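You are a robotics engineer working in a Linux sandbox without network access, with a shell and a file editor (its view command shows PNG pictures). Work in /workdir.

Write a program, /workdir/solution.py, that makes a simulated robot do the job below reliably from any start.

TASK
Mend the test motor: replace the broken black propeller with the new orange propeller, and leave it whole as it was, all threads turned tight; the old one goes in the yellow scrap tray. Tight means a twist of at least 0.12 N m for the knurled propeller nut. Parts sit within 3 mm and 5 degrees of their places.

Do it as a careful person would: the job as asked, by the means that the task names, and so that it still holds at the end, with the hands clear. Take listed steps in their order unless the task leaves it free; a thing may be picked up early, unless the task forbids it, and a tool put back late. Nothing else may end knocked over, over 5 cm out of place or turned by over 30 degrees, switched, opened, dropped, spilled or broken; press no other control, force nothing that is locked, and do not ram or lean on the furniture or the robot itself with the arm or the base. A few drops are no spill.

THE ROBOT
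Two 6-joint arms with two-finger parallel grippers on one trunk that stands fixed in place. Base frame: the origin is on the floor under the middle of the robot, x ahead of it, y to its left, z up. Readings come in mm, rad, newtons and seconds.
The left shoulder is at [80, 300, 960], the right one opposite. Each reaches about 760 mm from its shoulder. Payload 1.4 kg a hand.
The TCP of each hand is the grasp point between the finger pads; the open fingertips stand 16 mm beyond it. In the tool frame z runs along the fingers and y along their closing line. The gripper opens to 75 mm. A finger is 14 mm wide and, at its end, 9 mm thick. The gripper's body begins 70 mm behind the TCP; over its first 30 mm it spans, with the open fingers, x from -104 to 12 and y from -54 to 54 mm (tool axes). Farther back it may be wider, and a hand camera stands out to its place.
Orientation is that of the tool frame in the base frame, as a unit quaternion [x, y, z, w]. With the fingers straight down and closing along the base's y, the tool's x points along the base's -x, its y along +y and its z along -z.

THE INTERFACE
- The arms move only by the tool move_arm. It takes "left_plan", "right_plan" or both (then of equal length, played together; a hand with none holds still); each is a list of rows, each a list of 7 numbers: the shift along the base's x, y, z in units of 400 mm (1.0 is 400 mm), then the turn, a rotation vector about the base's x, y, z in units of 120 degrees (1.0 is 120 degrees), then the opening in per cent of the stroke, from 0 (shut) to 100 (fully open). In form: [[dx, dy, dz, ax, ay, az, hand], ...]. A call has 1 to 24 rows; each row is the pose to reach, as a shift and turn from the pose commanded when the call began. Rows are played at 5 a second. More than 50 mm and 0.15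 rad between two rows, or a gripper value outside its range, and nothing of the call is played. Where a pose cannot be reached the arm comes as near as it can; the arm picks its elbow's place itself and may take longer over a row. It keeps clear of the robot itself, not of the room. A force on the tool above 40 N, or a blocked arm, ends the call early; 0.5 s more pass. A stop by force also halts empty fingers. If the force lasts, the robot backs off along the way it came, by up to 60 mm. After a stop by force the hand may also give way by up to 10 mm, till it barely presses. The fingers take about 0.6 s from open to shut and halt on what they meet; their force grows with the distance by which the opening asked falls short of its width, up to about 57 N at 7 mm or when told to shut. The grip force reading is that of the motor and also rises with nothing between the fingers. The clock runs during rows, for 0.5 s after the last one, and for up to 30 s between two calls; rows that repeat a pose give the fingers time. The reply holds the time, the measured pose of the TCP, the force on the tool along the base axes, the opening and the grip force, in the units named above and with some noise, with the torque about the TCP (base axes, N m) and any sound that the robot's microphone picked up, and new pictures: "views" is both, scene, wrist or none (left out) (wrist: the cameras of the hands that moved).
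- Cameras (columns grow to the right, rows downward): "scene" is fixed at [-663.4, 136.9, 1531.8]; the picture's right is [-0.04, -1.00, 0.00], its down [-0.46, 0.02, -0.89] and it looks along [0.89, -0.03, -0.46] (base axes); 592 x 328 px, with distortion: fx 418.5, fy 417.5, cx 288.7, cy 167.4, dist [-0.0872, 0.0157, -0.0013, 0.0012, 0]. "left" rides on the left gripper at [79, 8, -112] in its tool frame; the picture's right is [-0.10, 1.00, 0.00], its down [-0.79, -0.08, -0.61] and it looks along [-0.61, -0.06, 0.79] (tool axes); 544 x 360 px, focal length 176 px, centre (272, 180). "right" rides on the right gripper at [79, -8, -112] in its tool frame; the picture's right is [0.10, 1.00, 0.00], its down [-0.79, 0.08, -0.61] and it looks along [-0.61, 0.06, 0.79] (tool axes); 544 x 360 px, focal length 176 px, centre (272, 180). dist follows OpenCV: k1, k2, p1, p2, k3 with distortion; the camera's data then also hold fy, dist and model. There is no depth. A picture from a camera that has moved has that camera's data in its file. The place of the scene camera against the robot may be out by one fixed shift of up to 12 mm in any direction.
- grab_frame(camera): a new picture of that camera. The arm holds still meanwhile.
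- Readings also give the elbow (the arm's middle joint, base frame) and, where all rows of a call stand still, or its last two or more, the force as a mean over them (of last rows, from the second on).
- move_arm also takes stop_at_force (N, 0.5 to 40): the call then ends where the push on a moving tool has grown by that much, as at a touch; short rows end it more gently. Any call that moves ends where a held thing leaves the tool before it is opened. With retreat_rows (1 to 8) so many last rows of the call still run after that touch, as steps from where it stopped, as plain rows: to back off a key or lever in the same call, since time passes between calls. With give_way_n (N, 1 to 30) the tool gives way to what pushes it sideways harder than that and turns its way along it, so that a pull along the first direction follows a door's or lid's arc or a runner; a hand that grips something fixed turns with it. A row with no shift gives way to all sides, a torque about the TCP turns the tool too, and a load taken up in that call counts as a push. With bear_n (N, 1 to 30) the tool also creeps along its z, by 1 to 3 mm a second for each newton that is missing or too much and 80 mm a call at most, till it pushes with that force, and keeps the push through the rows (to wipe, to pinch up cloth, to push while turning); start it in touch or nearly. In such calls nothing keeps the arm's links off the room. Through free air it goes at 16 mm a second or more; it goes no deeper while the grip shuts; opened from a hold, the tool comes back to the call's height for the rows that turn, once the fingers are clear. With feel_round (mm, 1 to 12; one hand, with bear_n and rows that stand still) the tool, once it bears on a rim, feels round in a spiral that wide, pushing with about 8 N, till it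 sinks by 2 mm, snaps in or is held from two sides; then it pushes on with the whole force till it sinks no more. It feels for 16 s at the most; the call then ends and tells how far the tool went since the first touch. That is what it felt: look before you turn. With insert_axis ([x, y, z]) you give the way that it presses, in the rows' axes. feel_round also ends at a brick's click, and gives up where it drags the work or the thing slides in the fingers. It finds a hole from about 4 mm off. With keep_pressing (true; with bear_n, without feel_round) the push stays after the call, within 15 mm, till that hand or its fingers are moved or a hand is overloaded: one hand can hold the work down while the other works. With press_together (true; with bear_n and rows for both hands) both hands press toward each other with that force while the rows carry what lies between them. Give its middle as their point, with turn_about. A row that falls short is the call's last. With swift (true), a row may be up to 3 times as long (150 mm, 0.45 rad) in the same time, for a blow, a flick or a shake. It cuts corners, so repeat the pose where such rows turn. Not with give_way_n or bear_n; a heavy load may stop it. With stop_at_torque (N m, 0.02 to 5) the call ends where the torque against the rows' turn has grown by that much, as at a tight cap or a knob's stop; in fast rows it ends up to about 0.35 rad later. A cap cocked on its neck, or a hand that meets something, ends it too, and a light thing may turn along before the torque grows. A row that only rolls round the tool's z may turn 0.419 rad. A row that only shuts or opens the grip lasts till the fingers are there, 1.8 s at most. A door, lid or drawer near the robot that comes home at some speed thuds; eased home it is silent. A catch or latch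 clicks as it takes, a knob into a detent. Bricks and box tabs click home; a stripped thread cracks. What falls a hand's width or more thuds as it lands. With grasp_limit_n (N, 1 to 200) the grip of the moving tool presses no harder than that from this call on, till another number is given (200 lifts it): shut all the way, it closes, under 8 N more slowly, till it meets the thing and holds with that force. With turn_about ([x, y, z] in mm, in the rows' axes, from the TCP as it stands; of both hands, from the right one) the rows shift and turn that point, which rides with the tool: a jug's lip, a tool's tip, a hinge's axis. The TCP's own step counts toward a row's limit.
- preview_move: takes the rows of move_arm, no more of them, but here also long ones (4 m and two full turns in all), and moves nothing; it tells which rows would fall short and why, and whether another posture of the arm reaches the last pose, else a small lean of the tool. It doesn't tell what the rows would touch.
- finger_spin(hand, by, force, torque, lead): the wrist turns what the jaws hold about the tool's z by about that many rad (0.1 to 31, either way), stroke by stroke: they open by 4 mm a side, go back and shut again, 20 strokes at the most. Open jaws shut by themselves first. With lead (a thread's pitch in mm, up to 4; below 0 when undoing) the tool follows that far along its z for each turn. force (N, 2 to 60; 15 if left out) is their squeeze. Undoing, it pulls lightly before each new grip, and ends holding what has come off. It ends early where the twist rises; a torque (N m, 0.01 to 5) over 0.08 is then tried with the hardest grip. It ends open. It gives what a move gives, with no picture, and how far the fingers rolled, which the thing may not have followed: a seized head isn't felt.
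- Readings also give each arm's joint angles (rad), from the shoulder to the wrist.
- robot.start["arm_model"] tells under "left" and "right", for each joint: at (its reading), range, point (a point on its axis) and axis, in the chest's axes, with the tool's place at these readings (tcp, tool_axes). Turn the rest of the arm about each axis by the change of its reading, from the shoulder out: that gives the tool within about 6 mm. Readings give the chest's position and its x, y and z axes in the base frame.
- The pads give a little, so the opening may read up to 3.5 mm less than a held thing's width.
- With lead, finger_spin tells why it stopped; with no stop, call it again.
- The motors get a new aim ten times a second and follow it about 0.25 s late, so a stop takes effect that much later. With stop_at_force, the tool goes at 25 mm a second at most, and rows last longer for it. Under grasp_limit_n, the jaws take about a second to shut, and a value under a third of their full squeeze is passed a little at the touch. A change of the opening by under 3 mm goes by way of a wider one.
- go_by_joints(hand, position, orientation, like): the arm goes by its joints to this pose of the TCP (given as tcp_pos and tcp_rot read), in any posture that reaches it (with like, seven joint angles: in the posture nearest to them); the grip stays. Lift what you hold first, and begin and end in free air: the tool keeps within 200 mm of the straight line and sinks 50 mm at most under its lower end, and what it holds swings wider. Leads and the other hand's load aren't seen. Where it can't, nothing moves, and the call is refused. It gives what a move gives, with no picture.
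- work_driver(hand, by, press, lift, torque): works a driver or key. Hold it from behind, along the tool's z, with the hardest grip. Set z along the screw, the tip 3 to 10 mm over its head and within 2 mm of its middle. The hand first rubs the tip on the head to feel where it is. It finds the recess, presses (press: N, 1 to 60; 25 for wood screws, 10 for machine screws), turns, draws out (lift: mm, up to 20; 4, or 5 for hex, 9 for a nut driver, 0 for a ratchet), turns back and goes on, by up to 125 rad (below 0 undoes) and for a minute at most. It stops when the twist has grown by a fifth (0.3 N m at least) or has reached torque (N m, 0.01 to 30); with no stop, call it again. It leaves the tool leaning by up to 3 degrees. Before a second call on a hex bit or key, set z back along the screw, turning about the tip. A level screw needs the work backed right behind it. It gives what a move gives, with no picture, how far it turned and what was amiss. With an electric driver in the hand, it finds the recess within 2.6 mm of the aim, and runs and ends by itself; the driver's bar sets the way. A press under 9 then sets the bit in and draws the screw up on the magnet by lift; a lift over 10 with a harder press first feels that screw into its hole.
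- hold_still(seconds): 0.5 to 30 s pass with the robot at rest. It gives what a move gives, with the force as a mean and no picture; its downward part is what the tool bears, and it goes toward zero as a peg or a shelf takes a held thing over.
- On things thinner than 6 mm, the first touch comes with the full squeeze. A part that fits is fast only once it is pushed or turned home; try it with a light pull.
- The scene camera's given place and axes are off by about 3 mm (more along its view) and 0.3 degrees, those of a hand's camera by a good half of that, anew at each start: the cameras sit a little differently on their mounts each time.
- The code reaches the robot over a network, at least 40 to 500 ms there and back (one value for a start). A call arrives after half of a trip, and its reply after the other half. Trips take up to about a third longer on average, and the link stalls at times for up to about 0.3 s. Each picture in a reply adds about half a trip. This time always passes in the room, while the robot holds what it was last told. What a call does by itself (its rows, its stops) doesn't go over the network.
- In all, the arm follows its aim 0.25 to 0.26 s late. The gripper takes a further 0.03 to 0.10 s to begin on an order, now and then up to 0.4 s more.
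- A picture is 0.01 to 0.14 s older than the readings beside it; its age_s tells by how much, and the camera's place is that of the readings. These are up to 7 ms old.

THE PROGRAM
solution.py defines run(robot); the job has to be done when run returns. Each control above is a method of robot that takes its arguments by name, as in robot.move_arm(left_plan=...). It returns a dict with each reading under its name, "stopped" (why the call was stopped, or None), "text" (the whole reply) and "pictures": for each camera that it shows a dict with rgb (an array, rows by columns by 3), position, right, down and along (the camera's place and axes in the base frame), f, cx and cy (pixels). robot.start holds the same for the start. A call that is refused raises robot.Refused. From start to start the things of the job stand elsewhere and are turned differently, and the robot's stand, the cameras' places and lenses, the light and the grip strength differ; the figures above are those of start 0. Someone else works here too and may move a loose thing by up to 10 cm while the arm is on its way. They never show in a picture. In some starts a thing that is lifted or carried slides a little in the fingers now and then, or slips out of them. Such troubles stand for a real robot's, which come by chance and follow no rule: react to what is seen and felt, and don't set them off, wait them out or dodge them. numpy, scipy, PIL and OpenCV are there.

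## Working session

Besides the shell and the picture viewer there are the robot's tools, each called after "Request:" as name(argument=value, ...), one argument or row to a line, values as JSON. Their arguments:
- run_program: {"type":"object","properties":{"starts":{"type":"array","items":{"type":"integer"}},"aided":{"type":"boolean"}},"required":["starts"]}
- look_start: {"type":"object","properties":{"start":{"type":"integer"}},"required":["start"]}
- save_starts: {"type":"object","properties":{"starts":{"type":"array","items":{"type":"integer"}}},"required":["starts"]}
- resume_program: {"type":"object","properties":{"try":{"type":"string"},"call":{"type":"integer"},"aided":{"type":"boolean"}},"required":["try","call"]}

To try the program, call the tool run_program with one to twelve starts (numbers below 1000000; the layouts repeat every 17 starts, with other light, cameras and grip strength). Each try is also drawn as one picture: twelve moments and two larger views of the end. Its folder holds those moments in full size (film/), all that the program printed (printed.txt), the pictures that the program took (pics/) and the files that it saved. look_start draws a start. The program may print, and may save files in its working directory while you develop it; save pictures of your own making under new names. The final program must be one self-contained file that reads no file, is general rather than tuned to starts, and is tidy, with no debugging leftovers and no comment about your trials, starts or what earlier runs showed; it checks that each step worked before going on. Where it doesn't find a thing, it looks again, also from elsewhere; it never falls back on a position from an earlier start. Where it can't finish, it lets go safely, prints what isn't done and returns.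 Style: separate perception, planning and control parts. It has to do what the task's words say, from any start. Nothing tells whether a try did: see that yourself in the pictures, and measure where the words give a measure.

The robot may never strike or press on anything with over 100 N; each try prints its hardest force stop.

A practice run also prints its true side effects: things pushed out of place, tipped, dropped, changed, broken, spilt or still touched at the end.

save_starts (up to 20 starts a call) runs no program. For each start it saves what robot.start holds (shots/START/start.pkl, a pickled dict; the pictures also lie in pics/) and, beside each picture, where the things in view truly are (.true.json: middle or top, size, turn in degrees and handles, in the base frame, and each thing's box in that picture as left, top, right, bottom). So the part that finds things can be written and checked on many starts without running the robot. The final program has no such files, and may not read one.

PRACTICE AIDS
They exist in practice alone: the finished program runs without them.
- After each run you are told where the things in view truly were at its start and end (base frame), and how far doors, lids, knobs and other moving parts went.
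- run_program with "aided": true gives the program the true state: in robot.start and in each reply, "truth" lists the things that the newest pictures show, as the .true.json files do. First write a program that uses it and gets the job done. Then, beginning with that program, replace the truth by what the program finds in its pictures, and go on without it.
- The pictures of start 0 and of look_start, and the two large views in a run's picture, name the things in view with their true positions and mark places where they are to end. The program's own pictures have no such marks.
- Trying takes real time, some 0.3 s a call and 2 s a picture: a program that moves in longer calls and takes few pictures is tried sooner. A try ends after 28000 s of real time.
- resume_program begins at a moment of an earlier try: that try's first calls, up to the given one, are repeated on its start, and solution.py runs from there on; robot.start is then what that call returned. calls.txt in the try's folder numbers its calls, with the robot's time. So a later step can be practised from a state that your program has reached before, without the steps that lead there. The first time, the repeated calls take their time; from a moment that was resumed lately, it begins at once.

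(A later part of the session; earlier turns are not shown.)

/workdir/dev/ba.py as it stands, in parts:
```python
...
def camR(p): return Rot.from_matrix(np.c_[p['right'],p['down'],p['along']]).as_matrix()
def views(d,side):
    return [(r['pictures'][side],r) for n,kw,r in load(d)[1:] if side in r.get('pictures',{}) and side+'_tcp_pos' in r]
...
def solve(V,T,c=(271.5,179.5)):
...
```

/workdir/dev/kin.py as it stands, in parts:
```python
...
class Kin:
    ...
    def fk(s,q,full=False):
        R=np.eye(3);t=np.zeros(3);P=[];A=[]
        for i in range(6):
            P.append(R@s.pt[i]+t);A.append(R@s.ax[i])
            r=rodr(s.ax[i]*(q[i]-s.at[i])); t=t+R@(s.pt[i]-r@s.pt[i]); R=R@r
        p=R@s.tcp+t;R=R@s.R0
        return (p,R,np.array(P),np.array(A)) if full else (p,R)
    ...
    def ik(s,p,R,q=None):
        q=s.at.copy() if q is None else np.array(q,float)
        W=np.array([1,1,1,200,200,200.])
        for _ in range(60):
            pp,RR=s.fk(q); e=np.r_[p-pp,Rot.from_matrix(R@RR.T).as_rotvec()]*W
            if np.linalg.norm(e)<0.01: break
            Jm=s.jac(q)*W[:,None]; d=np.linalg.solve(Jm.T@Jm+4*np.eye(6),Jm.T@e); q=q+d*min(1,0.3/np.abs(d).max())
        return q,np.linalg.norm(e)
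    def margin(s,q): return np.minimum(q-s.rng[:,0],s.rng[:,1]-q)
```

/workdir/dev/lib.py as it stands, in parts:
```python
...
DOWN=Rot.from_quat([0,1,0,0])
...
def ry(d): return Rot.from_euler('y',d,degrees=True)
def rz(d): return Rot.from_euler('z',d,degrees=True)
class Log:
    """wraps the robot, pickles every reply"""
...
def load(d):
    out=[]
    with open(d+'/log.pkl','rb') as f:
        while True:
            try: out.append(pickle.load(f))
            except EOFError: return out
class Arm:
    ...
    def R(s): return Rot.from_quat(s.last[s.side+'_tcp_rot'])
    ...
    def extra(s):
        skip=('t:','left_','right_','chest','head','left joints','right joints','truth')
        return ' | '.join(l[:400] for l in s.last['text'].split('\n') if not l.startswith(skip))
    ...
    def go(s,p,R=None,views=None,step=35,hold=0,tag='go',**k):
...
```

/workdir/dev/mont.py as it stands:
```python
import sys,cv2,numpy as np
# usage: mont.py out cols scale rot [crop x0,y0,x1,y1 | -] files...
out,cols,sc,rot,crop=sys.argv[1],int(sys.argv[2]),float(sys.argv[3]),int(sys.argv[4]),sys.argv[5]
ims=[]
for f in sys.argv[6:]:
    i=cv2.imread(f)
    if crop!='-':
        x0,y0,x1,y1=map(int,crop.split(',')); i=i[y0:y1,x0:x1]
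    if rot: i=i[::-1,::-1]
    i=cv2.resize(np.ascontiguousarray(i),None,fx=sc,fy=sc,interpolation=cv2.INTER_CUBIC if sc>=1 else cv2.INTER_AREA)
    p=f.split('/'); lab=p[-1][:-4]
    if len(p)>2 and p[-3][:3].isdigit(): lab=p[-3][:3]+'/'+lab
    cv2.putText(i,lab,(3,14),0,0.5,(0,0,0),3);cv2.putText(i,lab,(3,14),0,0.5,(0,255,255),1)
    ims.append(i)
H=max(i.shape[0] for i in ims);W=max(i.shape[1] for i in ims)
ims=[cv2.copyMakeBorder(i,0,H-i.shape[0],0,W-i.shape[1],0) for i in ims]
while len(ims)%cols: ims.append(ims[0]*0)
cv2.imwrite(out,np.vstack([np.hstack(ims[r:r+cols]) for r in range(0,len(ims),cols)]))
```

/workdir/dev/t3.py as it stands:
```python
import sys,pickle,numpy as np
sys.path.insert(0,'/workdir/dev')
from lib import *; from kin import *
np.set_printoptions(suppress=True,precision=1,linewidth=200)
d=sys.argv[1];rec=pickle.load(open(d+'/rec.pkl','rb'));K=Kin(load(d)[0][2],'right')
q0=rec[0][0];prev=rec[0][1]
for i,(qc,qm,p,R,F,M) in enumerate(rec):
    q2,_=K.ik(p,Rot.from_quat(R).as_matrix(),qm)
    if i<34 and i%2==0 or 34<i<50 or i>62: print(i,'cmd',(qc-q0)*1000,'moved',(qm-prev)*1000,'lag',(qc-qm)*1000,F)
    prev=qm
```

```bash
cd /workdir; python3 dev/t3.py runs/005_start8
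```

```text
0 cmd [0. 0. 0. 0. 0. 0.] moved [0. 0. 0. 0. 0. 0.] lag [ 0.5  8.7 -8.9  5.7  4.8 -9.7] [-2.1, -2.6, -1.0]
2 cmd [12. 12. 12. 24. 24. 24.] moved [ 5.  8.  0. 13. 12. 12.] lag [4.5 5.7 6.1 2.7 4.8 2.3] [-0.5, -1.4, 0.4]
4 cmd [24. 24. 24. 48. 48. 48.] moved [ 7.  4.  8. 10. 11. 10.] lag [ 2.5 11.7  8.1  9.7  5.8  5.3] [0.3, -0.1, 0.5]
6 cmd [36. 36. 36. 72. 72. 72.] moved [ 3.  7.  4. 12. 10. 11.] lag [5.5 9.7 9.1 7.7 5.8 6.3] [0.3, -0.9, 1.3]
8 cmd [48. 48. 48. 96. 96. 96.] moved [ 5. -2. 14.  5. 13. 14.] lag [ 3.5 13.7  4.1 10.7  4.8  9.3] [0.5, -0.8, 1.2]
10 cmd [36. 36. 36. 72. 72. 72.] moved [ -3.   0.  -3.  -5. -10. -11.] lag [-3.5 -2.3 -4.9 -8.3 -5.2 -5.7] [-3.5, -1.2, -0.4]
12 cmd [24. 24. 24. 48. 48. 48.] moved [ -8.  -2.  -4. -19. -14. -13.] lag [ -3.5 -12.3  -5.9  -4.3  -8.2  -6.7] [0.7, 1.6, -0.3]
14 cmd [12. 12. 12. 24. 24. 24.] moved [ -7.  -1. -11.  -8. -14. -16.] lag [ -4.5 -19.3  -3.9 -11.3  -7.2  -6.7] [-0.6, 0.7, -0.5]
16 cmd [0. 0. 0. 0. 0. 0.] moved [ -7. -11.  -2. -14. -12. -11.] lag [ -6.5 -15.3 -10.9  -7.3 -10.2 -12.7] [0.8, 1.2, -0.5]
18 cmd [-12. -12. -12. -24. -24. -24.] moved [ -9.  -5.  -7.  -9. -16. -12.] lag [ -2.5 -13.3 -10.9  -6.3  -6.2  -9.7] [-1.8, -0.8, -1.4]
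20 cmd [-24. -24. -24. -48. -48. -48.] moved [ -5.  -6.  -5. -12. -12.  -8.] lag [ -5.5 -16.3  -8.9  -8.3 -11.2 -12.7] [0.1, -0.5, -1.1]
22 cmd [-36. -36. -36. -72. -72. -72.] moved [ -7.  -3.  -7. -12. -14. -17.] lag [ -3.5 -18.3  -6.9  -9.3  -9.2  -8.7] [-0.6, 0.4, -0.9]
24 cmd [-48. -48. -48. -96. -96. -96.] moved [ -3.  -3. -12.  -7.  -9. -10.] lag [ -5.5 -16.3  -2.9 -10.3 -10.2  -9.7] [0.4, 1.3, 0.0]
26 cmd [-36. -36. -36. -72. -72. -72.] moved [0. 0. 0. 9. 3. 5.] lag [ 3.5 -4.3  7.1  4.7  6.8  7.3] [0.8, 0.1, -0.1]
28 cmd [-24. -24. -24. -48. -48. -48.] moved [ 5.  0.  2. 21.  9.  7.] lag [ 3.5  7.7 10.1  0.7  2.8  5.3] [1.3, 1.1, 0.7]
30 cmd [-12. -12. -12. -24. -24. -24.] moved [ 4.  5.  7. 13.  5.  7.] lag [ 2.5  9.7 12.1  2.7  7.8 10.3] [-1.0, 0.5, 0.9]
32 cmd [0. 0. 0. 0. 0. 0.] moved [ 9.  5.  7. 13. 14. 14.] lag [ 0.5 12.7  5.1  6.7  1.8  7.3] [1.1, 0.4, 0.9]
35 cmd [-22.1  -2.9  -8.7  18.    1.2 -17.5] moved [ -5.   0.  -1.   7.  -2. -40.] lag [-3.6 -6.2 -9.6  5.7 -2.  -6.2] [-1.4, -0.4, -0.7]
36 cmd [-23.5  -4.6   0.1  -8.3  38.8  60.4] moved [ -2.  -2.   0. -14.  33.  65.] lag [-3.  -5.9 -0.8 -6.5  2.6  6.7] [-0.6, -0.7, -1.4]
37 cmd [-81.3 -34.   -3.1 -12.7   6.4  13. ] moved [-57. -17.   1.  -9. -20. -34.] lag [ -3.8 -18.3  -5.1  -1.9  -9.8  -6.6] [1.1, 0.6, -1.0]
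38 cmd [ 63.5 -20.   -6.8  61.3  19.4  39.8] moved [139.  -6.  -7.  70.   1.  16.] lag [ 2.   1.7 -1.7  2.   2.2  4.1] [-0.8, -1.7, -1.7]
39 cmd [-15.4 -29.7   3.    3.3 -36.8 -41. ] moved [-73.   2.   2. -51. -45. -68.] lag [ -3.9 -10.    6.1  -5.   -9.   -8.7] [-0.6, -0.1, -0.4]
40 cmd [ -2.2 -17.   -1.8   2.9   1.1 -30.4] moved [ 7.  0.  0.  0. 28.  5.] lag [ 2.3  2.7  1.3 -5.4  0.8 -3. ] [0.4, 0.4, -0.2]
41 cmd [ 17.8  16.    5.8 -24.5  21.9 -30.1] moved [ 23.  26.  -2. -26.  21.   0.] lag [-0.7  9.7 10.8 -6.8  0.7 -2.8] [-0.2, -0.4, 0.7]
42 cmd [ 26.4 -19.3  16.5  -0.6 -37.5 -18.8] moved [  7. -10.  14.   9. -47.   4.] lag [  0.9 -15.6   7.5   8.1 -11.7   4.5] [1.6, 0.6, 0.2]
43 cmd [  1.6   4.9 -17.7 -33.2   6.  -28. ] moved [-16.   3. -22. -12.  28.   0.] lag [ -7.9   5.6  -4.6 -12.5   3.8  -4.7] [-3.0, -1.1, -1.3]
44 cmd [  7.1  13.7 -29.7   7.6  36.7 -17.9] moved [  0.   7. -11.  24.  33.   3.] lag [-2.4  7.4 -5.6  4.4  1.5  2.5] [-1.7, -1.8, -0.8]
45 cmd [-24.3  13.5   4.6  26.9 -10.4 -88.9] moved [-31.  -1.  16.  19. -39. -61.] lag [-2.8  8.2 12.6  4.6 -6.6 -7.6] [0.2, 1.2, 1.3]
46 cmd [ -3.3  -8.   14.    5.8 -48.9 -71.7] moved [ 14.   0.  14. -10. -33.   9.] lag [  4.2 -13.3   8.   -6.5 -12.2   0.6] [1.7, -0.2, 0.1]
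47 cmd [ 26.5  12.2 -11.5  -0.   13.4  28.1] moved [31.  0. -4. -7. 47. 94.] lag [  3.    6.9 -13.5  -5.3   3.1   6.4] [-1.8, -2.1, -1.2]
48 cmd [  26.3    4.6   -1.7   -7.8   31.7 -135.1] moved [   0.    0.   -1.   -7.   16. -146.] lag [  2.8  -0.7  -2.6  -6.    5.4 -10.7] [-0.2, 0.1, -1.2]
49 cmd [ -4.2   0.6 -25.7  10.  -19.5  51.7] moved [-26.   0. -16.   9. -42. 169.] lag [ -1.7  -4.7 -10.6   2.7  -3.8   7.1] [-0.5, 0.2, 0.6]
63 cmd [0. 0. 0. 0. 0. 0.] moved [ 40.  -2.   0.  22. -10. -63.] lag [ 2.5 -1.3 -0.9  5.7 -7.2 -9.7] [0.1, 0.6, 0.0]
64 cmd [0. 0. 0. 0. 0. 0.] moved [2. 0. 0. 0. 0. 0.] lag [ 0.5 -1.3 -0.9  5.7 -7.2 -9.7] [0.1, 0.3, -1.2]
```

```bash
cd /workdir; cat >> dev/lib.py <<'E'
from kin import Kin,J,rodr
BAND=np.array([3,11,6.5,5.5,5,6])/1000
class TArm(Arm):
    """arm in the corrected frame"""
    def __init__(s,robot,side,off,start=None):
        super().__init__(robot,side); s.K=Kin(start or robot.start,side); s.off=np.radians(off)
    @property
    def q(s):
        q=np.array(s.last[s.side+'_joint angles'])[J]
        return q
    def pose(s): return s.K.fk(s.q+s.off)
    def show(s,tag=''):
        L=s.last;k=s.side;p,R=s.pose()
        print(tag,'t',L['t'],'p',p.round(1),'tilt',np.degrees(R[:2,2]).round(1),'yaw',round(np.degrees(np.arctan2(-R[1,0],-R[0,0])),1),'F',L[k+'_contact_force'],'M',L[k+'_moment'],'op',L[k+'_opening'],L[k+'_grip_force'],L['stopped'] or '')
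    def sync(s): s.cp,R=s.K.fk(s.q); s.cR=Rot.from_matrix(R)
    def to(s,p,R,views=None,tol=None,**k):
        q,e=s.K.ik(np.array(p,float),R.as_matrix(),s.q+s.off); q=q-s.off
        assert e<1 and s.K.margin(q).min()>0.02,(q,e)
        for i in range(12 if tol else 1):
            d=q-s.q
            pc,Rc=s.K.fk(q+BAND*np.clip(d/0.002,-1,1)*(1 if tol else 0))
            s.go(pc,Rot.from_matrix(Rc),views=None if tol else views,hold=1,tag=f'  to{i}',**k)
            if tol and np.linalg.norm(s.pose()[0]-p)<tol: break
        if tol and views: s.go(s.cp,views=views)
    def grip(s,mm,views=None,**k):
        s.open=mm/0.75; s.go(s.cp,hold=2,views=views,tag='grip',**k)
    def call(s,name,**k):
        s.last=getattr(s.r,name)(hand=s.side,**k); s.show(name); print('    ',s.extra()); s.sync(); return s.last
E
cat > dev/t4.py <<'E'
from ba import *
d='../runs/004_start4';side='left';V=views(d,side);K=Kin(load(d)[0][2],side)
off=np.radians([-0.09,0.73,0.31,0.39,3.35,-1.72]);mt=np.array([1.56,-2.55,-0.76])
A=np.zeros((3,3));b=np.zeros(3);Rs=[]
for p,r in V:
    q=np.array(r[side+'_joint angles'])[J];p0,R0=K.fk(q);p1,R1=K.fk(q+off);D=R1@R0.T
    c=p1+D@(p['position']-p0)+R1@mt;Rc=D@camR(p)
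    im=p['rgb'].astype(float);m=((im[...,0]>2.2*im[...,1])&(im[...,0]>2.2*im[...,2])&(im[...,0]>50)&(im[...,1]<im[...,2]*1.5)).astype(np.uint8)
    n,l,st,ce=cv2.connectedComponentsWithStats(m);k=1+st[1:,4].argmax()
    h=cv2.convexHull(np.argwhere(l==k)[:,::-1]);M=cv2.moments(h);u=np.array([M['m10'],M['m01']])/M['m00']
    v=Rc@np.r_[(u-[271.5,179.5])/175.6,1];v/=np.linalg.norm(v);Rs.append((c,v))
w=np.ones(len(Rs))
for it in range(20):
    A=sum(wi*(np.eye(3)-np.outer(v,v)) for wi,(c,v) in zip(w,Rs));b=sum(wi*(np.eye(3)-np.outer(v,v))@c for wi,(c,v) in zip(w,Rs));X=np.linalg.solve(A,b)
    e=np.array([np.linalg.norm(np.cross(X-c,v)) for c,v in Rs]);w=1/(1+e**2)
print(X,e)
E
cd dev; python3 t4.py
```

```text
[398.69  48.26 855.48] [  1.01   1.33   2.28   1.8    2.42   1.6    2.18   0.75   1.65   1.34   2.3    2.66   0.23   1.66   1.02   1.9    0.44 195.51   0.85   1.38   1.06   1.24   1.75]
```

```bash
cd /workdir; cat > solution.py <<'E'
import sys; sys.path.insert(0,'/workdir/dev')
from lib import *
import io,contextlib
def run(robot):
  with open('out.txt','w') as f, contextlib.redirect_stdout(f):
    robot=Log(robot)
    a=TArm(robot,'left',[-0.09,0.73,0.31,0.39,3.35,-1.72])
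    c=np.array([398.7,48.3,838.5]); R=rz(0)*DOWN
    a.to([397,300,920],R); a.open=70
    a.to(c+[0,0,70],R,'both',tol=1.5)
    a.to(c+[0,0,19],R,'both',tol=1.0)
    a.grip(0,'wrist',grasp_limit_n=20)
    p=a.cp.copy()
    for dz in (6,12,18,24,35):
        a.go(p+[0,0,dz],hold=2,views='wrist',tag=f'pull{dz}')
E
```

```text
(no output)
```

Request:
run_program(
  starts=[4],
  aided=true,
)

```text
start 4: the program ran to its end; ended at 29 s after 23 calls; force stops 0; side effects: prop cone is still touched; picture: runs/006_start4/film.png
truly, at the start (base frame, mm): orange propeller middle [536.0, -23.0, 771.0], turned -103.0 degrees; red nose cone middle [400.0, 40.0, 871.0], turned -90.0 degrees; broken black propeller middle [400.0, 50.0, 843.0], turned -90.0 degrees; scrap tray top [450.0, 250.0, 744.0], turned -90.0 degrees; plywood deck middle [375.0, -370.0, 781.0], turned -90.0 degrees; yellow scrap tray middle [450.0, 250.0, 755.0], turned -90.0 degrees; green servo middle [505.0, -300.0, 763.0], turned -88.0 degrees; yellow servo middle [505.0, -240.0, 763.0], turned -93.0 degrees; red servo middle [505.0, -360.0, 763.0], turned -86.0 degrees; white servo horn middle [590.0, -300.0, 757.0], turned -90.0 degrees; white servo horn middle [590.0, -245.0, 757.0], turned -90.0 degrees; white servo horn middle [590.0, -355.0, 757.0], turned -90.0 degrees; horn holder middle [590.0, -300.0, 748.0], turned -90.0 degrees; black clamp strap middle [545.0, -460.0, 747.0], turned -87.0 degrees; grey receiver middle [410.0, -545.0, 752.0], turned -94.0 degrees; blue radio battery middle [340.0, -545.0, 752.0], turned -85.0 degrees
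truly, at the end (base frame, mm): orange propeller middle [536.0, -23.0, 771.0], turned -103.0 degrees; red nose cone middle [397.0, 42.0, 892.0], turned -90.0 degrees; broken black propeller middle [400.0, 50.0, 843.0], turned -91.0 degrees; scrap tray top [450.0, 250.0, 744.0], turned -90.0 degrees; plywood deck middle [375.0, -370.0, 781.0], turned -90.0 degrees; green servo middle [505.0, -300.0, 763.0], turned -88.0 degrees; yellow servo middle [505.0, -240.0, 763.0], turned -93.0 degrees; red servo middle [505.0, -360.0, 763.0], turned -86.0 degrees; propeller holder middle [536.0, -23.0, 759.0], turned -103.0 degrees; white servo horn middle [590.0, -300.0, 757.0], turned -90.0 degrees; white servo horn middle [590.0, -245.0, 757.0], turned -90.0 degrees; white servo horn middle [590.0, -355.0, 757.0], turned -90.0 degrees; horn holder middle [590.0, -300.0, 748.0], turned -90.0 degrees; yellow scrap tray middle [450.0, 250.0, 755.0], turned -90.0 degrees; black clamp strap middle [545.0, -460.0, 747.0], turned -87.0 degrees; grey receiver middle [410.0, -545.0, 752.0], turned -94.0 degrees
```

```bash
cd /workdir; cat runs/006_start4/out.txt; P=runs/006_start4/pics; python3 dev/mont.py dev/m.png 4 2.5 1 180,60,370,240 $(ls $P/*_left.png | sed -n '2,9p')
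```

```text
  to0 t 1.2 p [394.4 300.  913.3] tilt [-1.   0.3] yaw -0.5 F [-0.7, 0.2, -1.6] M [0.02, -0.02, -0.03] op 75.1 0.0 
  to0 t 3.7 p [396.7  47.1 908.1] tilt [-0.3 -0.4] yaw -0.0 F [-3.2, 3.1, -1.2] M [0.0, 0.0, -0.03] op 53.5 0.0 
  to1 t 4.8 p [398.8  49.6 907.8] tilt [-0.1  0.1] yaw 0.1 F [-4.7, 3.9, -0.6] M [-0.02, 0.0, 0.02] op 53.5 0.2 
go t 5.6 p [398.5  48.8 907.8] tilt [-0.  0.] yaw -0.0 F [-2.6, 1.9, -0.8] M [0.02, -0.01, 0.02] op 53.5 0.0 
  to0 t 7.0 p [400.8  47.9 858.7] tilt [ 0.  -0.1] yaw 0.2 F [0.2, -0.9, 1.0] M [0.04, 0.04, 0.05] op 53.5 0.0 
  to1 t 8.1 p [400.1  47.7 858.5] tilt [ 0.2 -0.1] yaw -0.0 F [2.9, -1.2, 2.3] M [-0.01, 0.03, -0.01] op 53.5 0.1 
  to2 t 9.2 p [400.4  48.1 858.6] tilt [ 0.2 -0.2] yaw 0.1 F [0.4, 0.2, 0.6] M [0.0, -0.02, -0.03] op 53.5 0.1 
  to3 t 10.2 p [399.6  47.  858.5] tilt [ 0.2 -0.1] yaw -0.0 F [1.1, -0.4, 0.8] M [-0.01, 0.01, -0.01] op 53.5 0.0 
  to4 t 11.3 p [400.4  48.1 858.6] tilt [ 0.2 -0.2] yaw 0.1 F [1.4, -1.6, 0.8] M [0.0, 0.01, -0.01] op 53.5 0.1 
  to5 t 12.3 p [399.8  46.9 859.3] tilt [ 0.3 -0.2] yaw -0.0 F [1.1, -1.6, 0.5] M [-0.05, -0.02, 0.0] op 53.5 0.1 
  to6 t 13.4 p [399.5  47.8 858.1] tilt [ 0.1 -0.1] yaw -0.0 F [-0.5, 1.0, 1.5] M [-0.01, -0.03, 0.0] op 53.5 0.0 
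  to7 t 14.5 p [400.1  47.7 858.5] tilt [ 0.2 -0.1] yaw -0.0 F [-0.2, 0.7, 0.2] M [-0.03, 0.0, -0.01] op 53.5 0.1 
  to8 t 15.5 p [399.4  46.8 858.6] tilt [ 0.2 -0.2] yaw -0.1 F [0.8, -1.3, 1.5] M [-0.02, 0.02, 0.01] op 53.5 0.0 
  to9 t 16.6 p [400.4  48.1 858.6] tilt [ 0.2 -0.2] yaw 0.1 F [1.2, -1.3, 0.7] M [0.01, 0.02, 0.0] op 53.5 0.0 
  to10 t 17.7 p [399.6  46.7 859.4] tilt [ 0.3 -0.3] yaw -0.1 F [2.5, -2.2, 2.2] M [-0.01, 0.03, -0.01] op 53.5 0.1 
  to11 t 18.7 p [400.6  48.4 858. ] tilt [ 0.2 -0.1] yaw 0.2 F [2.5, -1.8, 2.0] M [0.04, 0.02, 0.0] op 53.5 0.1 
go t 19.6 p [400.6  48.4 858. ] tilt [ 0.2 -0.1] yaw 0.2 F [1.1, -0.9, 2.2] M [0.05, 0.02, -0.02] op 53.5 0.0 
grip t 22.4 p [399.8  49.8 858.4] tilt [0.2 0.2] yaw 0.1 F [2.0, -1.2, 2.6] M [0.02, -0.04, -0.02] op 34.1 16.3 
pull6 t 23.8 p [399.4  50.  858.5] tilt [0.1 0.3] yaw 0.1 F [-0.2, -0.1, 0.3] M [-0.07, -0.02, -0.04] op 34.1 16.3 
pull12 t 25.1 p [398.6  50.1 858.7] tilt [-0.1  0.3] yaw 0.1 F [-3.3, 1.5, -3.3] M [-0.09, -0.03, -0.03] op 34.1 16.4 
pull18 t 26.5 p [398.6  51.1 866.9] tilt [-0.5  0.5] yaw 0.2 F [-1.5, 1.0, -0.3] M [-0.04, -0.03, 0.01] op 34.1 16.5 
     heard: pop
pull24 t 27.8 p [398.1  50.5 870.5] tilt [-0.6  0.6] yaw 0.1 F [-0.6, 0.6, -0.5] M [-0.01, -0.03, 0.0] op 34.1 16.0 
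pull35 t 29.1 p [396.6  51.4 880.1] tilt [-1.1  0.9] yaw 0.1 F [-0.4, -0.1, -1.9] M [-0.01, -0.01, -0.03] op 34.1 16.7 
```

View /workdir/dev/m.png

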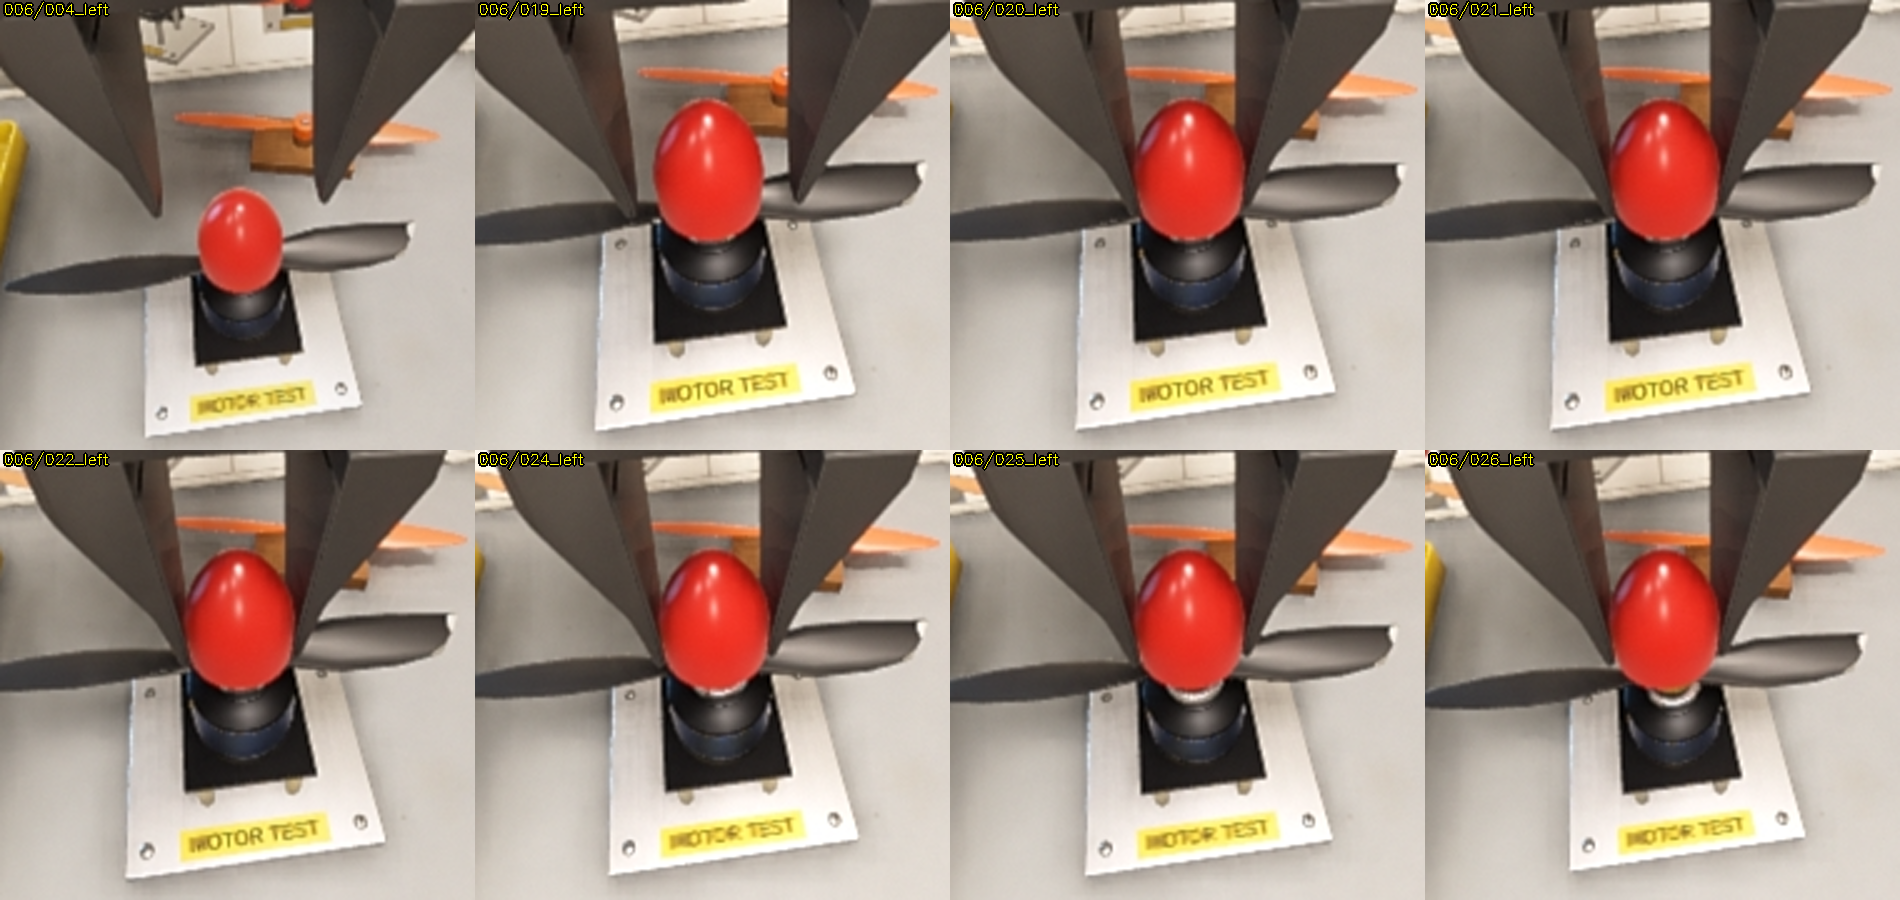

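```bash
cd /workdir; cat > solution.py <<'E'
import sys; sys.path.insert(0,'/workdir/dev')
from lib import *
import io,contextlib
def run(robot):
  with open('out.txt','w') as f, contextlib.redirect_stdout(f):
    robot=Log(robot)
    a=TArm(robot,'left',[-0.09,0.73,0.31,0.39,3.35,-1.72])
    c=np.array([398.7,48.3,838.5]); R=rz(0)*DOWN
    a.to([397,300,920],R); a.open=70
    a.to(c+[0,0,70],R,tol=1.5)
    a.to(c+[0,0,20],R,tol=2.0)
    a.grip(0,grasp_limit_n=20)
    a.go(a.cp+[0,0,55],hold=2,views='wrist',step=10)
    a.to([300,130,890],R,'wrist')
    a.to([300,130,765],R,tol=2)
    a.go(a.cp+[0,0,-30],step=3,stop_at_force=4,views='wrist'); a.sync()
    a.grip(50,'wrist')
    a.to([300,130,900],R,'wrist')
    a.to(c+[0,0,60],R,'wrist',tol=2)
    a.to(c+[-40,0,10],ry(-30)*R,'wrist')
    a.to(c+[-40,0,-20],ry(-50)*R,'wrist')
    a.to(c+[-30,0,60],R)
    a.to(c+[0,0,60],rz(60)*R,'wrist',tol=2)
    a.to(c+[0,0,60],rz(-60)*R,'wrist',tol=2)
    a.to(c+[0,0,60],rz(-20)*R,'wrist',tol=2)
    a.to(c+[0,0,18],rz(-20)*R,'wrist',tol=1.5)
    a.grip(0,'wrist',grasp_limit_n=20)
    for i in range(3):
        a.call('finger_spin',by=-3.0,force=30,lead=-1.0)
        a.go(a.cp,views='wrist')
E
```

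```text
(no output)
```

Request:
run_program(
  starts=[4],
  aided=true,
)

```text
start 4: the program ran to its end; ended at 192 s after 79 calls; force stops 0; side effects: prop nut is still touched; picture: runs/007_start4/film.png
truly, at the start (base frame, mm): orange propeller middle [536.0, -23.0, 771.0], turned -103.0 degrees; red nose cone middle [400.0, 40.0, 871.0], turned -90.0 degrees; broken black propeller middle [400.0, 50.0, 843.0], turned -90.0 degrees; scrap tray top [450.0, 250.0, 744.0], turned -90.0 degrees; plywood deck middle [375.0, -370.0, 781.0], turned -90.0 degrees; yellow scrap tray middle [450.0, 250.0, 755.0], turned -90.0 degrees; green servo middle [505.0, -300.0, 763.0], turned -88.0 degrees; yellow servo middle [505.0, -240.0, 763.0], turned -93.0 degrees; red servo middle [505.0, -360.0, 763.0], turned -86.0 degrees; white servo horn middle [590.0, -300.0, 757.0], turned -90.0 degrees; white servo horn middle [590.0, -245.0, 757.0], turned -90.0 degrees; white servo horn middle [590.0, -355.0, 757.0], turned -90.0 degrees; horn holder middle [590.0, -300.0, 748.0], turned -90.0 degrees; black clamp strap middle [545.0, -460.0, 747.0], turned -87.0 degrees; grey receiver middle [410.0, -545.0, 752.0], turned -94.0 degrees; blue radio battery middle [340.0, -545.0, 752.0], turned -85.0 degrees
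truly, at the end (base frame, mm): orange propeller middle [536.0, -23.0, 771.0], turned -103.0 degrees; knurled propeller nut middle [400.0, 40.0, 856.0], turned 23.0 degrees; red nose cone middle [393.0, 137.0, 755.0], turned 91.0 degrees; broken black propeller middle [395.0, 32.0, 843.0], turned 53.0 degrees; scrap tray top [450.0, 250.0, 744.0], turned -90.0 degrees; plywood deck middle [375.0, -370.0, 781.0], turned -90.0 degrees; green servo middle [505.0, -300.0, 763.0], turned -88.0 degrees; yellow servo middle [505.0, -240.0, 763.0], turned -93.0 degrees; red servo middle [505.0, -360.0, 763.0], turned -86.0 degrees; propeller holder middle [536.0, -23.0, 759.0], turned -103.0 degrees; white servo horn middle [590.0, -300.0, 757.0], turned -90.0 degrees; white servo horn middle [590.0, -245.0, 757.0], turned -90.0 degrees; white servo horn middle [590.0, -355.0, 757.0], turned -90.0 degrees; horn holder middle [590.0, -300.0, 748.0], turned -90.0 degrees; yellow scrap tray middle [450.0, 250.0, 755.0], turned -90.0 degrees; black clamp strap middle [545.0, -460.0, 747.0], turned -87.0 degrees
```

```bash
cd /workdir; D=$(ls -d runs/* | tail -1); grep -v '^  to' $D/out.txt; P=$D/pics; python3 dev/mont.py dev/m.png 5 2 1 180,60,370,240 $(ls $P/*_left.png | sed -n '2,30p')
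```

```text
grip t 11.8 p [399.6  49.1 859.1] tilt [0.  0.4] yaw -0.0 F [0.6, -1.1, -0.2] M [-0.01, 0.01, 0.01] op 34.1 16.3 
go t 14.1 p [399.8  49.8 909.3] tilt [-0.2  0.5] yaw -0.0 F [-0.3, 1.0, -0.3] M [-0.03, -0.03, -0.01] op 34.1 16.6 
     heard: pop
go t 31.2 p [307.8 127.9 788.9] tilt [ 2. -1.] yaw -0.0 F [-1.1, 1.3, 6.2] M [-0.3, -0.62, 0.02] op 33.8 18.1 stopped in row 3 (left hand): the force on the tool changed by as much as was asked; the commanded pose now lies on the row's line, as far along as the tool got
     stopped in row 3 (left hand): the force on the tool changed by as much as was asked; the commanded pose now lies on the row's line, as far along as the tool got
grip t 32.7 p [311.2 128.9 790.5] tilt [ 2.8 -0.8] yaw 0.6 F [-0.5, 0.2, 1.7] M [0.07, 0.01, 0.02] op 50.0 0.0 
go t 38.1 p [399.8  49.  897.3] tilt [0. 0.] yaw -0.0 F [-0.4, 0.4, 0.1] M [0.03, -0.02, -0.01] op 50.0 0.0 
go t 59.4 p [398.5  47.3 895.8] tilt [ 0.  -0.1] yaw 59.8 F [2.7, -1.7, 0.1] M [0.02, 0.0, -0.01] op 50.0 0.0 
go t 76.5 p [398.4  48.3 894.8] tilt [-0.2  0.2] yaw -60.0 F [2.6, -2.4, 0.2] M [0.0, 0.0, -0.01] op 50.0 0.1 
go t 91.2 p [397.5  47.9 895.5] tilt [-0.1  0.1] yaw -20.0 F [-1.3, 0.6, -1.2] M [0.03, -0.02, 0.01] op 50.0 0.1 
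go t 93.5 p [399.6  47.1 856.6] tilt [ 0.2 -0.2] yaw -19.9 F [1.2, -1.2, 2.6] M [0.05, -0.02, 0.0] op 50.0 0.1 
grip t 96.6 p [399.5  48.9 852.4] tilt [0.  0.4] yaw -20.2 F [0.3, 0.8, 1.5] M [-0.08, 0.03, 0.05] op 22.6 16.4 
finger_spin t 134.4 p [401.2  50.5 852.4] tilt [-1.2  1.1] yaw 59.3 F [1.6, -1.2, 2.0] M [-0.14, -0.12, -0.02] op 22.9 28.1 the arm has no room for the strokes
     fingers rolled: -1.641 | strokes: 5 | stopped: the arm has no room for the strokes
go t 135.2 p [400.8  50.7 852.1] tilt [-1.4  1.2] yaw 59.6 F [1.1, -0.4, -0.3] M [-0.13, -0.13, -0.02] op 23.1 19.6 
finger_spin t 163.0 p [400.9  50.6 849.5] tilt [-1.3  1.3] yaw 57.7 F [2.1, -0.8, 0.4] M [-0.06, -0.07, -0.03] op 22.6 27.0 the arm has no room for the strokes
     fingers rolled: -0.262 | strokes: 3 | stopped: the arm has no room for the strokes
go t 163.9 p [400.8  51.  849.5] tilt [-1.4  1.4] yaw 57.9 F [1.9, -2.3, 0.1] M [-0.05, -0.05, -0.08] op 22.7 18.8 
finger_spin t 191.2 p [399.8  50.2 849.2] tilt [-0.8  1.1] yaw 75.2 F [1.6, 1.0, 0.4] M [0.03, 0.03, -0.04] op 23.4 27.5 the arm has no room for the strokes
     fingers rolled: -0.244 | strokes: 3 | stopped: the arm has no room for the strokes
go t 192.1 p [399.5  50.4 849.2] tilt [-0.9  1.2] yaw 75.4 F [1.3, -0.4, -0.2] M [-0.05, 0.04, -0.03] op 23.5 19.1 
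```

View /workdir/dev/m.png

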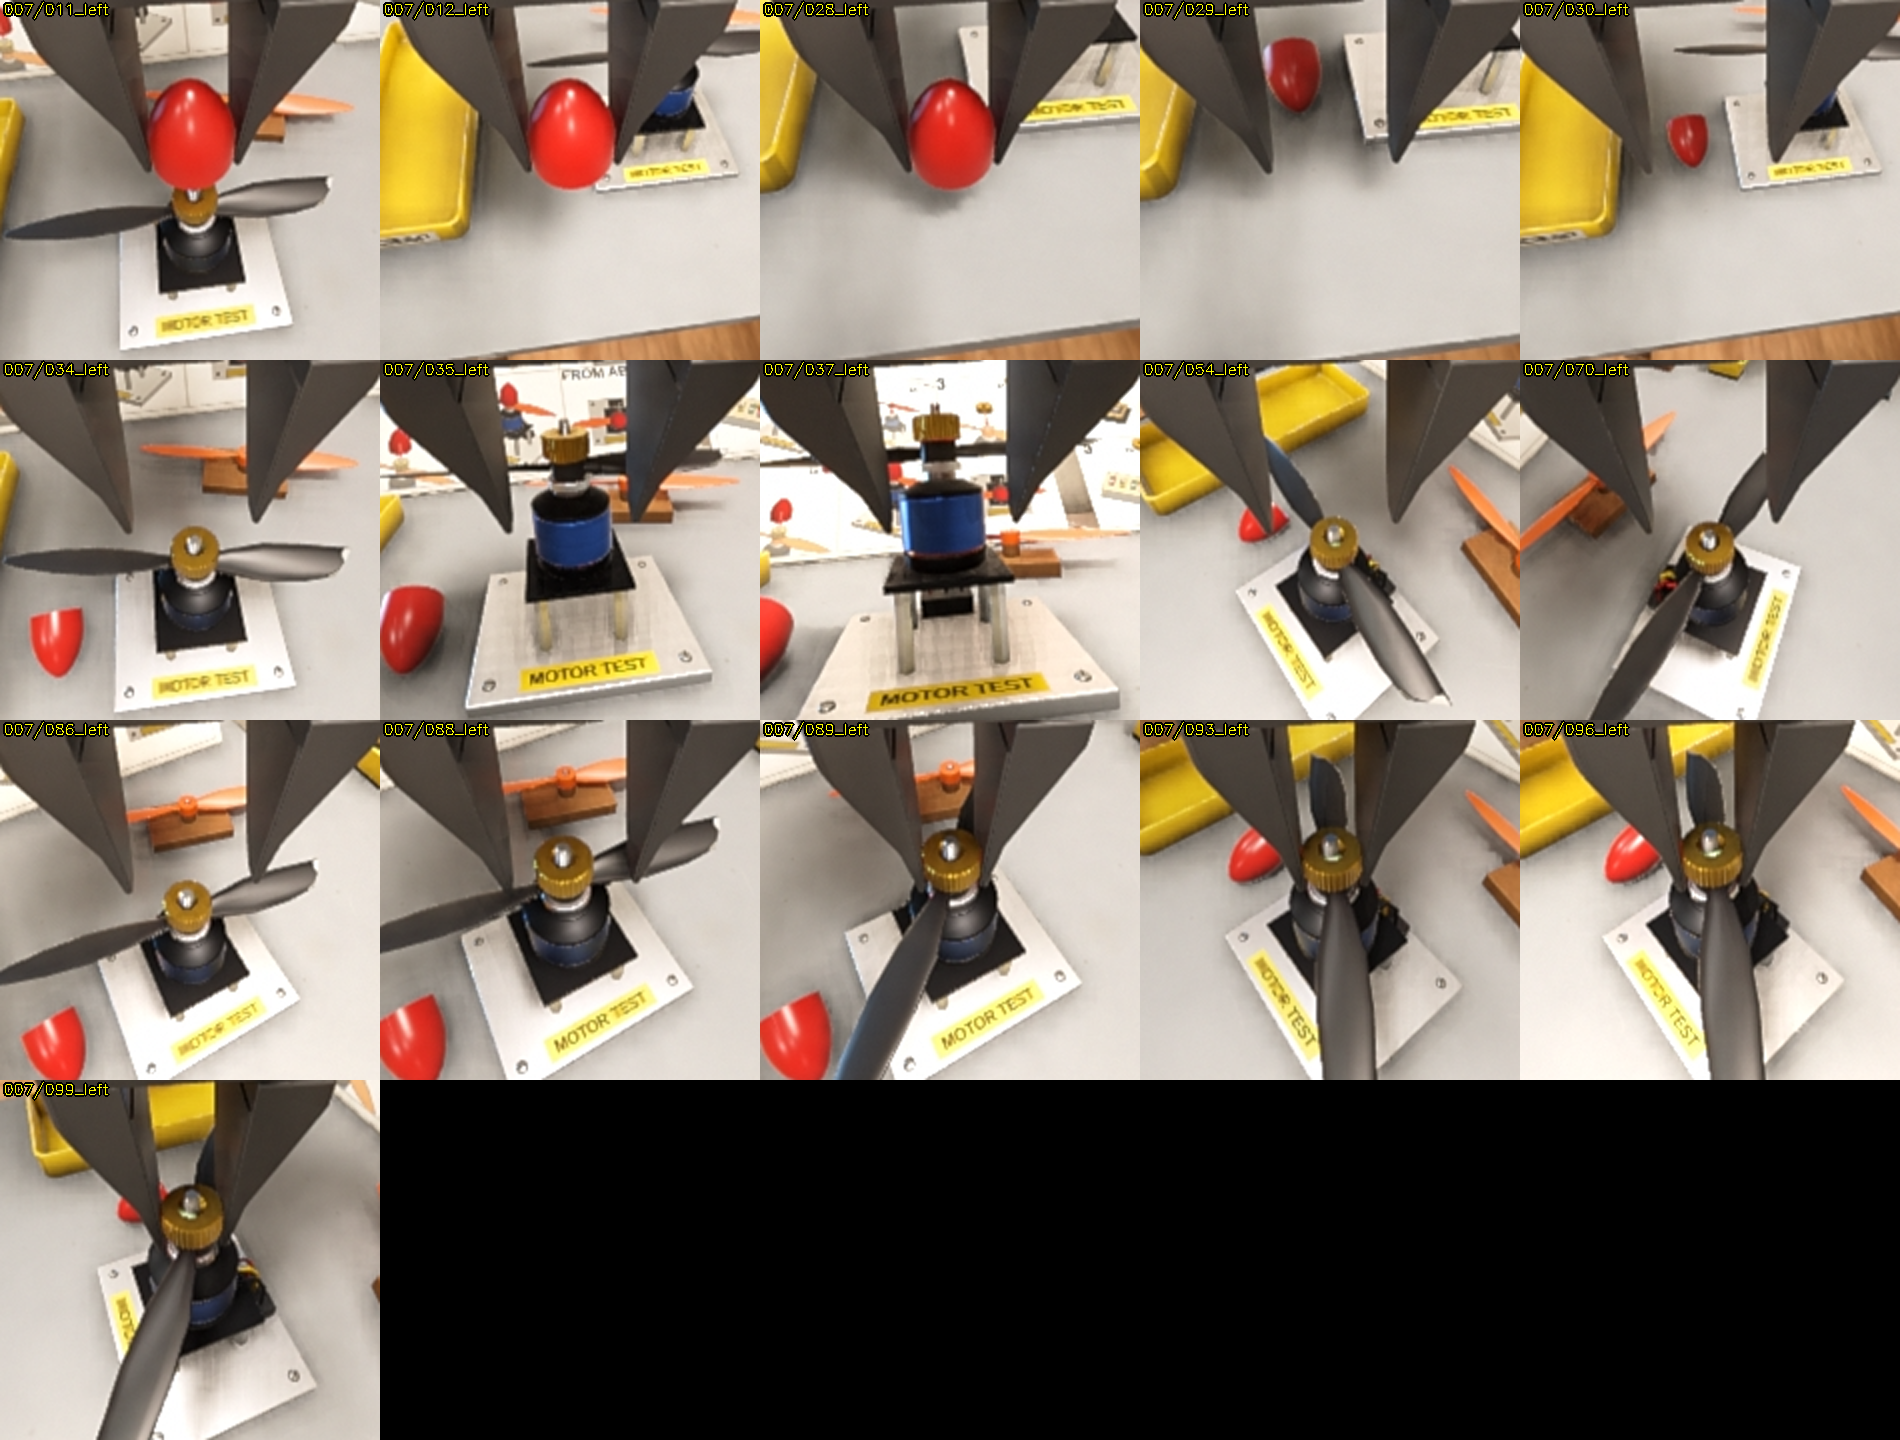

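```bash
cd /workdir; cat > solution.py <<'E'
import sys; sys.path.insert(0,'/workdir/dev')
from lib import *
import io,contextlib
def run(robot):
  with open('out.txt','w') as f, contextlib.redirect_stdout(f):
    robot=Log(robot)
    a=TArm(robot,'left',[-0.09,0.73,0.31,0.39,3.35,-1.72])
    b=TArm(robot,'right',[0.06,-1.13,0.63,0.98,-2.34,-0.24])
    b.to([380,-170,920],DOWN); b.grip(22)
    a.to([397,300,960],DOWN)
    a.to([380,170,980],rz(-60)*ry(-10)*DOWN)
    a.to([380,40,1010],rz(-88)*ry(-45)*DOWN,'both')
    b.to([380,-170,920],rz(90)*DOWN); a.go(a.cp,views='both')
    b.grip(75); a.go(a.cp,views='both')
    b.to([380,-170,920],rz(-80)*DOWN); a.go(a.cp,views='both')
E
```

```text
(no output)
```

Request:
run_program(
  starts=[4],
  aided=true,
)

```text
start 4: the program ran to its end; ended at 25 s after 12 calls; force stops 0; side effects: none; picture: runs/008_start4/film.png
truly, at the start (base frame, mm): orange propeller middle [536.0, -23.0, 771.0], turned -103.0 degrees; red nose cone middle [400.0, 40.0, 871.0], turned -90.0 degrees; broken black propeller middle [400.0, 50.0, 843.0], turned -90.0 degrees; scrap tray top [450.0, 250.0, 744.0], turned -90.0 degrees; plywood deck middle [375.0, -370.0, 781.0], turned -90.0 degrees; yellow scrap tray middle [450.0, 250.0, 755.0], turned -90.0 degrees; green servo middle [505.0, -300.0, 763.0], turned -88.0 degrees; yellow servo middle [505.0, -240.0, 763.0], turned -93.0 degrees; red servo middle [505.0, -360.0, 763.0], turned -86.0 degrees; white servo horn middle [590.0, -300.0, 757.0], turned -90.0 degrees; white servo horn middle [590.0, -245.0, 757.0], turned -90.0 degrees; white servo horn middle [590.0, -355.0, 757.0], turned -90.0 degrees; horn holder middle [590.0, -300.0, 748.0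], turned -90.0 degrees; black clamp strap middle [545.0, -460.0, 747.0], turned -87.0 degrees; grey receiver middle [410.0, -545.0, 752.0], turned -94.0 degrees; blue radio battery middle [340.0, -545.0, 752.0], turned -85.0 degrees
truly, at the end (base frame, mm): orange propeller middle [536.0, -23.0, 771.0], turned -103.0 degrees; red nose cone middle [400.0, 40.0, 871.0], turned -90.0 degrees; broken black propeller middle [400.0, 50.0, 843.0], turned -90.0 degrees; scrap tray top [450.0, 250.0, 744.0], turned -90.0 degrees; yellow servo middle [505.0, -240.0, 763.0], turned -93.0 degrees; green servo middle [505.0, -300.0, 763.0], turned -88.0 degrees; plywood deck middle [375.0, -370.0, 781.0], turned -90.0 degrees; white servo horn middle [590.0, -245.0, 757.0], turned -90.0 degrees; red servo middle [505.0, -360.0, 763.0], turned -86.0 degrees; propeller holder middle [536.0, -23.0, 759.0], turned -103.0 degrees; white servo horn middle [590.0, -300.0, 757.0], turned -90.0 degrees; horn holder middle [590.0, -300.0, 748.0], turned -90.0 degrees; yellow scrap tray middle [450.0, 250.0, 755.0], turned -90.0 degrees; black clamp strap middle [545.0, -460.0, 747.0], turned -87.0 degrees; propeller leaflet middle [730.0, 91.0, 873.0], turned -88.0 degrees; radio deck leaflet middle [734.0, -370.0, 873.0], turned -90.0 degrees
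```

```bash
cd /workdir; D=$(ls -d runs/* | tail -1); cat $D/out.txt | cut -c1-200; P=$D/pics; python3 dev/mont.py dev/m.png 3 1.2 1 - $(ls $P/*_left.png | sed -n '2,30p') $(ls $P/*_scene.png | sed -n '2,3p')
```

```text
  to0 t 1.6 p [ 376.6 -170.   919.1] tilt [-0.1  0.7] yaw 0.2 F [-1.8, -1.3, -1.3] M [0.04, 0.01, 0.04] op 75.0 0.0 
grip t 3.3 p [ 377.2 -169.8  920.1] tilt [0.1 0.5] yaw 0.1 F [0.0, -0.9, -0.2] M [0.01, 0.0, 0.02] op 22.6 0.1 
  to0 t 4.7 p [396.  300.3 953.4] tilt [-1.1  0.4] yaw -0.4 F [-0.4, -1.1, -1.0] M [0.05, -0.02, -0.01] op 75.1 0.1 
  to0 t 7.4 p [381.  172.2 976.8] tilt [ 4.4 -8. ] yaw -59.2 F [2.0, -0.4, 0.9] M [0.04, -0.01, 0.04] op 75.1 0.1 
  to0 t 9.7 p [ 381.4   43.9 1008.2] tilt [  1.5 -39.8] yaw -86.8 F [1.2, 0.5, 1.0] M [0.03, 0.03, 0.03] op 75.1 0.0 
  to0 t 13.5 p [ 380.1 -170.1  917.5] tilt [-0.6 -0. ] yaw 89.3 F [-0.4, 0.2, -0.7] M [0.01, -0.02, 0.01] op 22.6 0.1 
go t 14.4 p [ 380.8   43.2 1008.2] tilt [  1.5 -39.8] yaw -86.9 F [-0.2, 0.2, 0.9] M [0.04, -0.02, 0.06] op 75.1 0.0 
grip t 16.2 p [ 379.9 -170.4  917. ] tilt [-0.7 -0.1] yaw 89.6 F [1.7, 1.3, -1.0] M [0.01, 0.0, 0.01] op 74.6 0.1 
go t 17.1 p [ 380.8   43.2 1008.2] tilt [  1.5 -39.8] yaw -86.9 F [0.6, 0.9, 0.7] M [0.03, -0.01, 0.02] op 75.1 0.1 
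  to0 t 23.8 p [ 379.5 -169.2  917.8] tilt [-0.4 -0.1] yaw -79.2 F [3.0, 0.8, -0.5] M [0.01, 0.02, 0.01] op 74.6 0.0 
go t 24.6 p [ 381.    42.8 1008.5] tilt [  1.5 -39.9] yaw -87.0 F [0.3, -0.2, 0.1] M [0.04, 0.01, 0.05] op 75.1 0.1 
```

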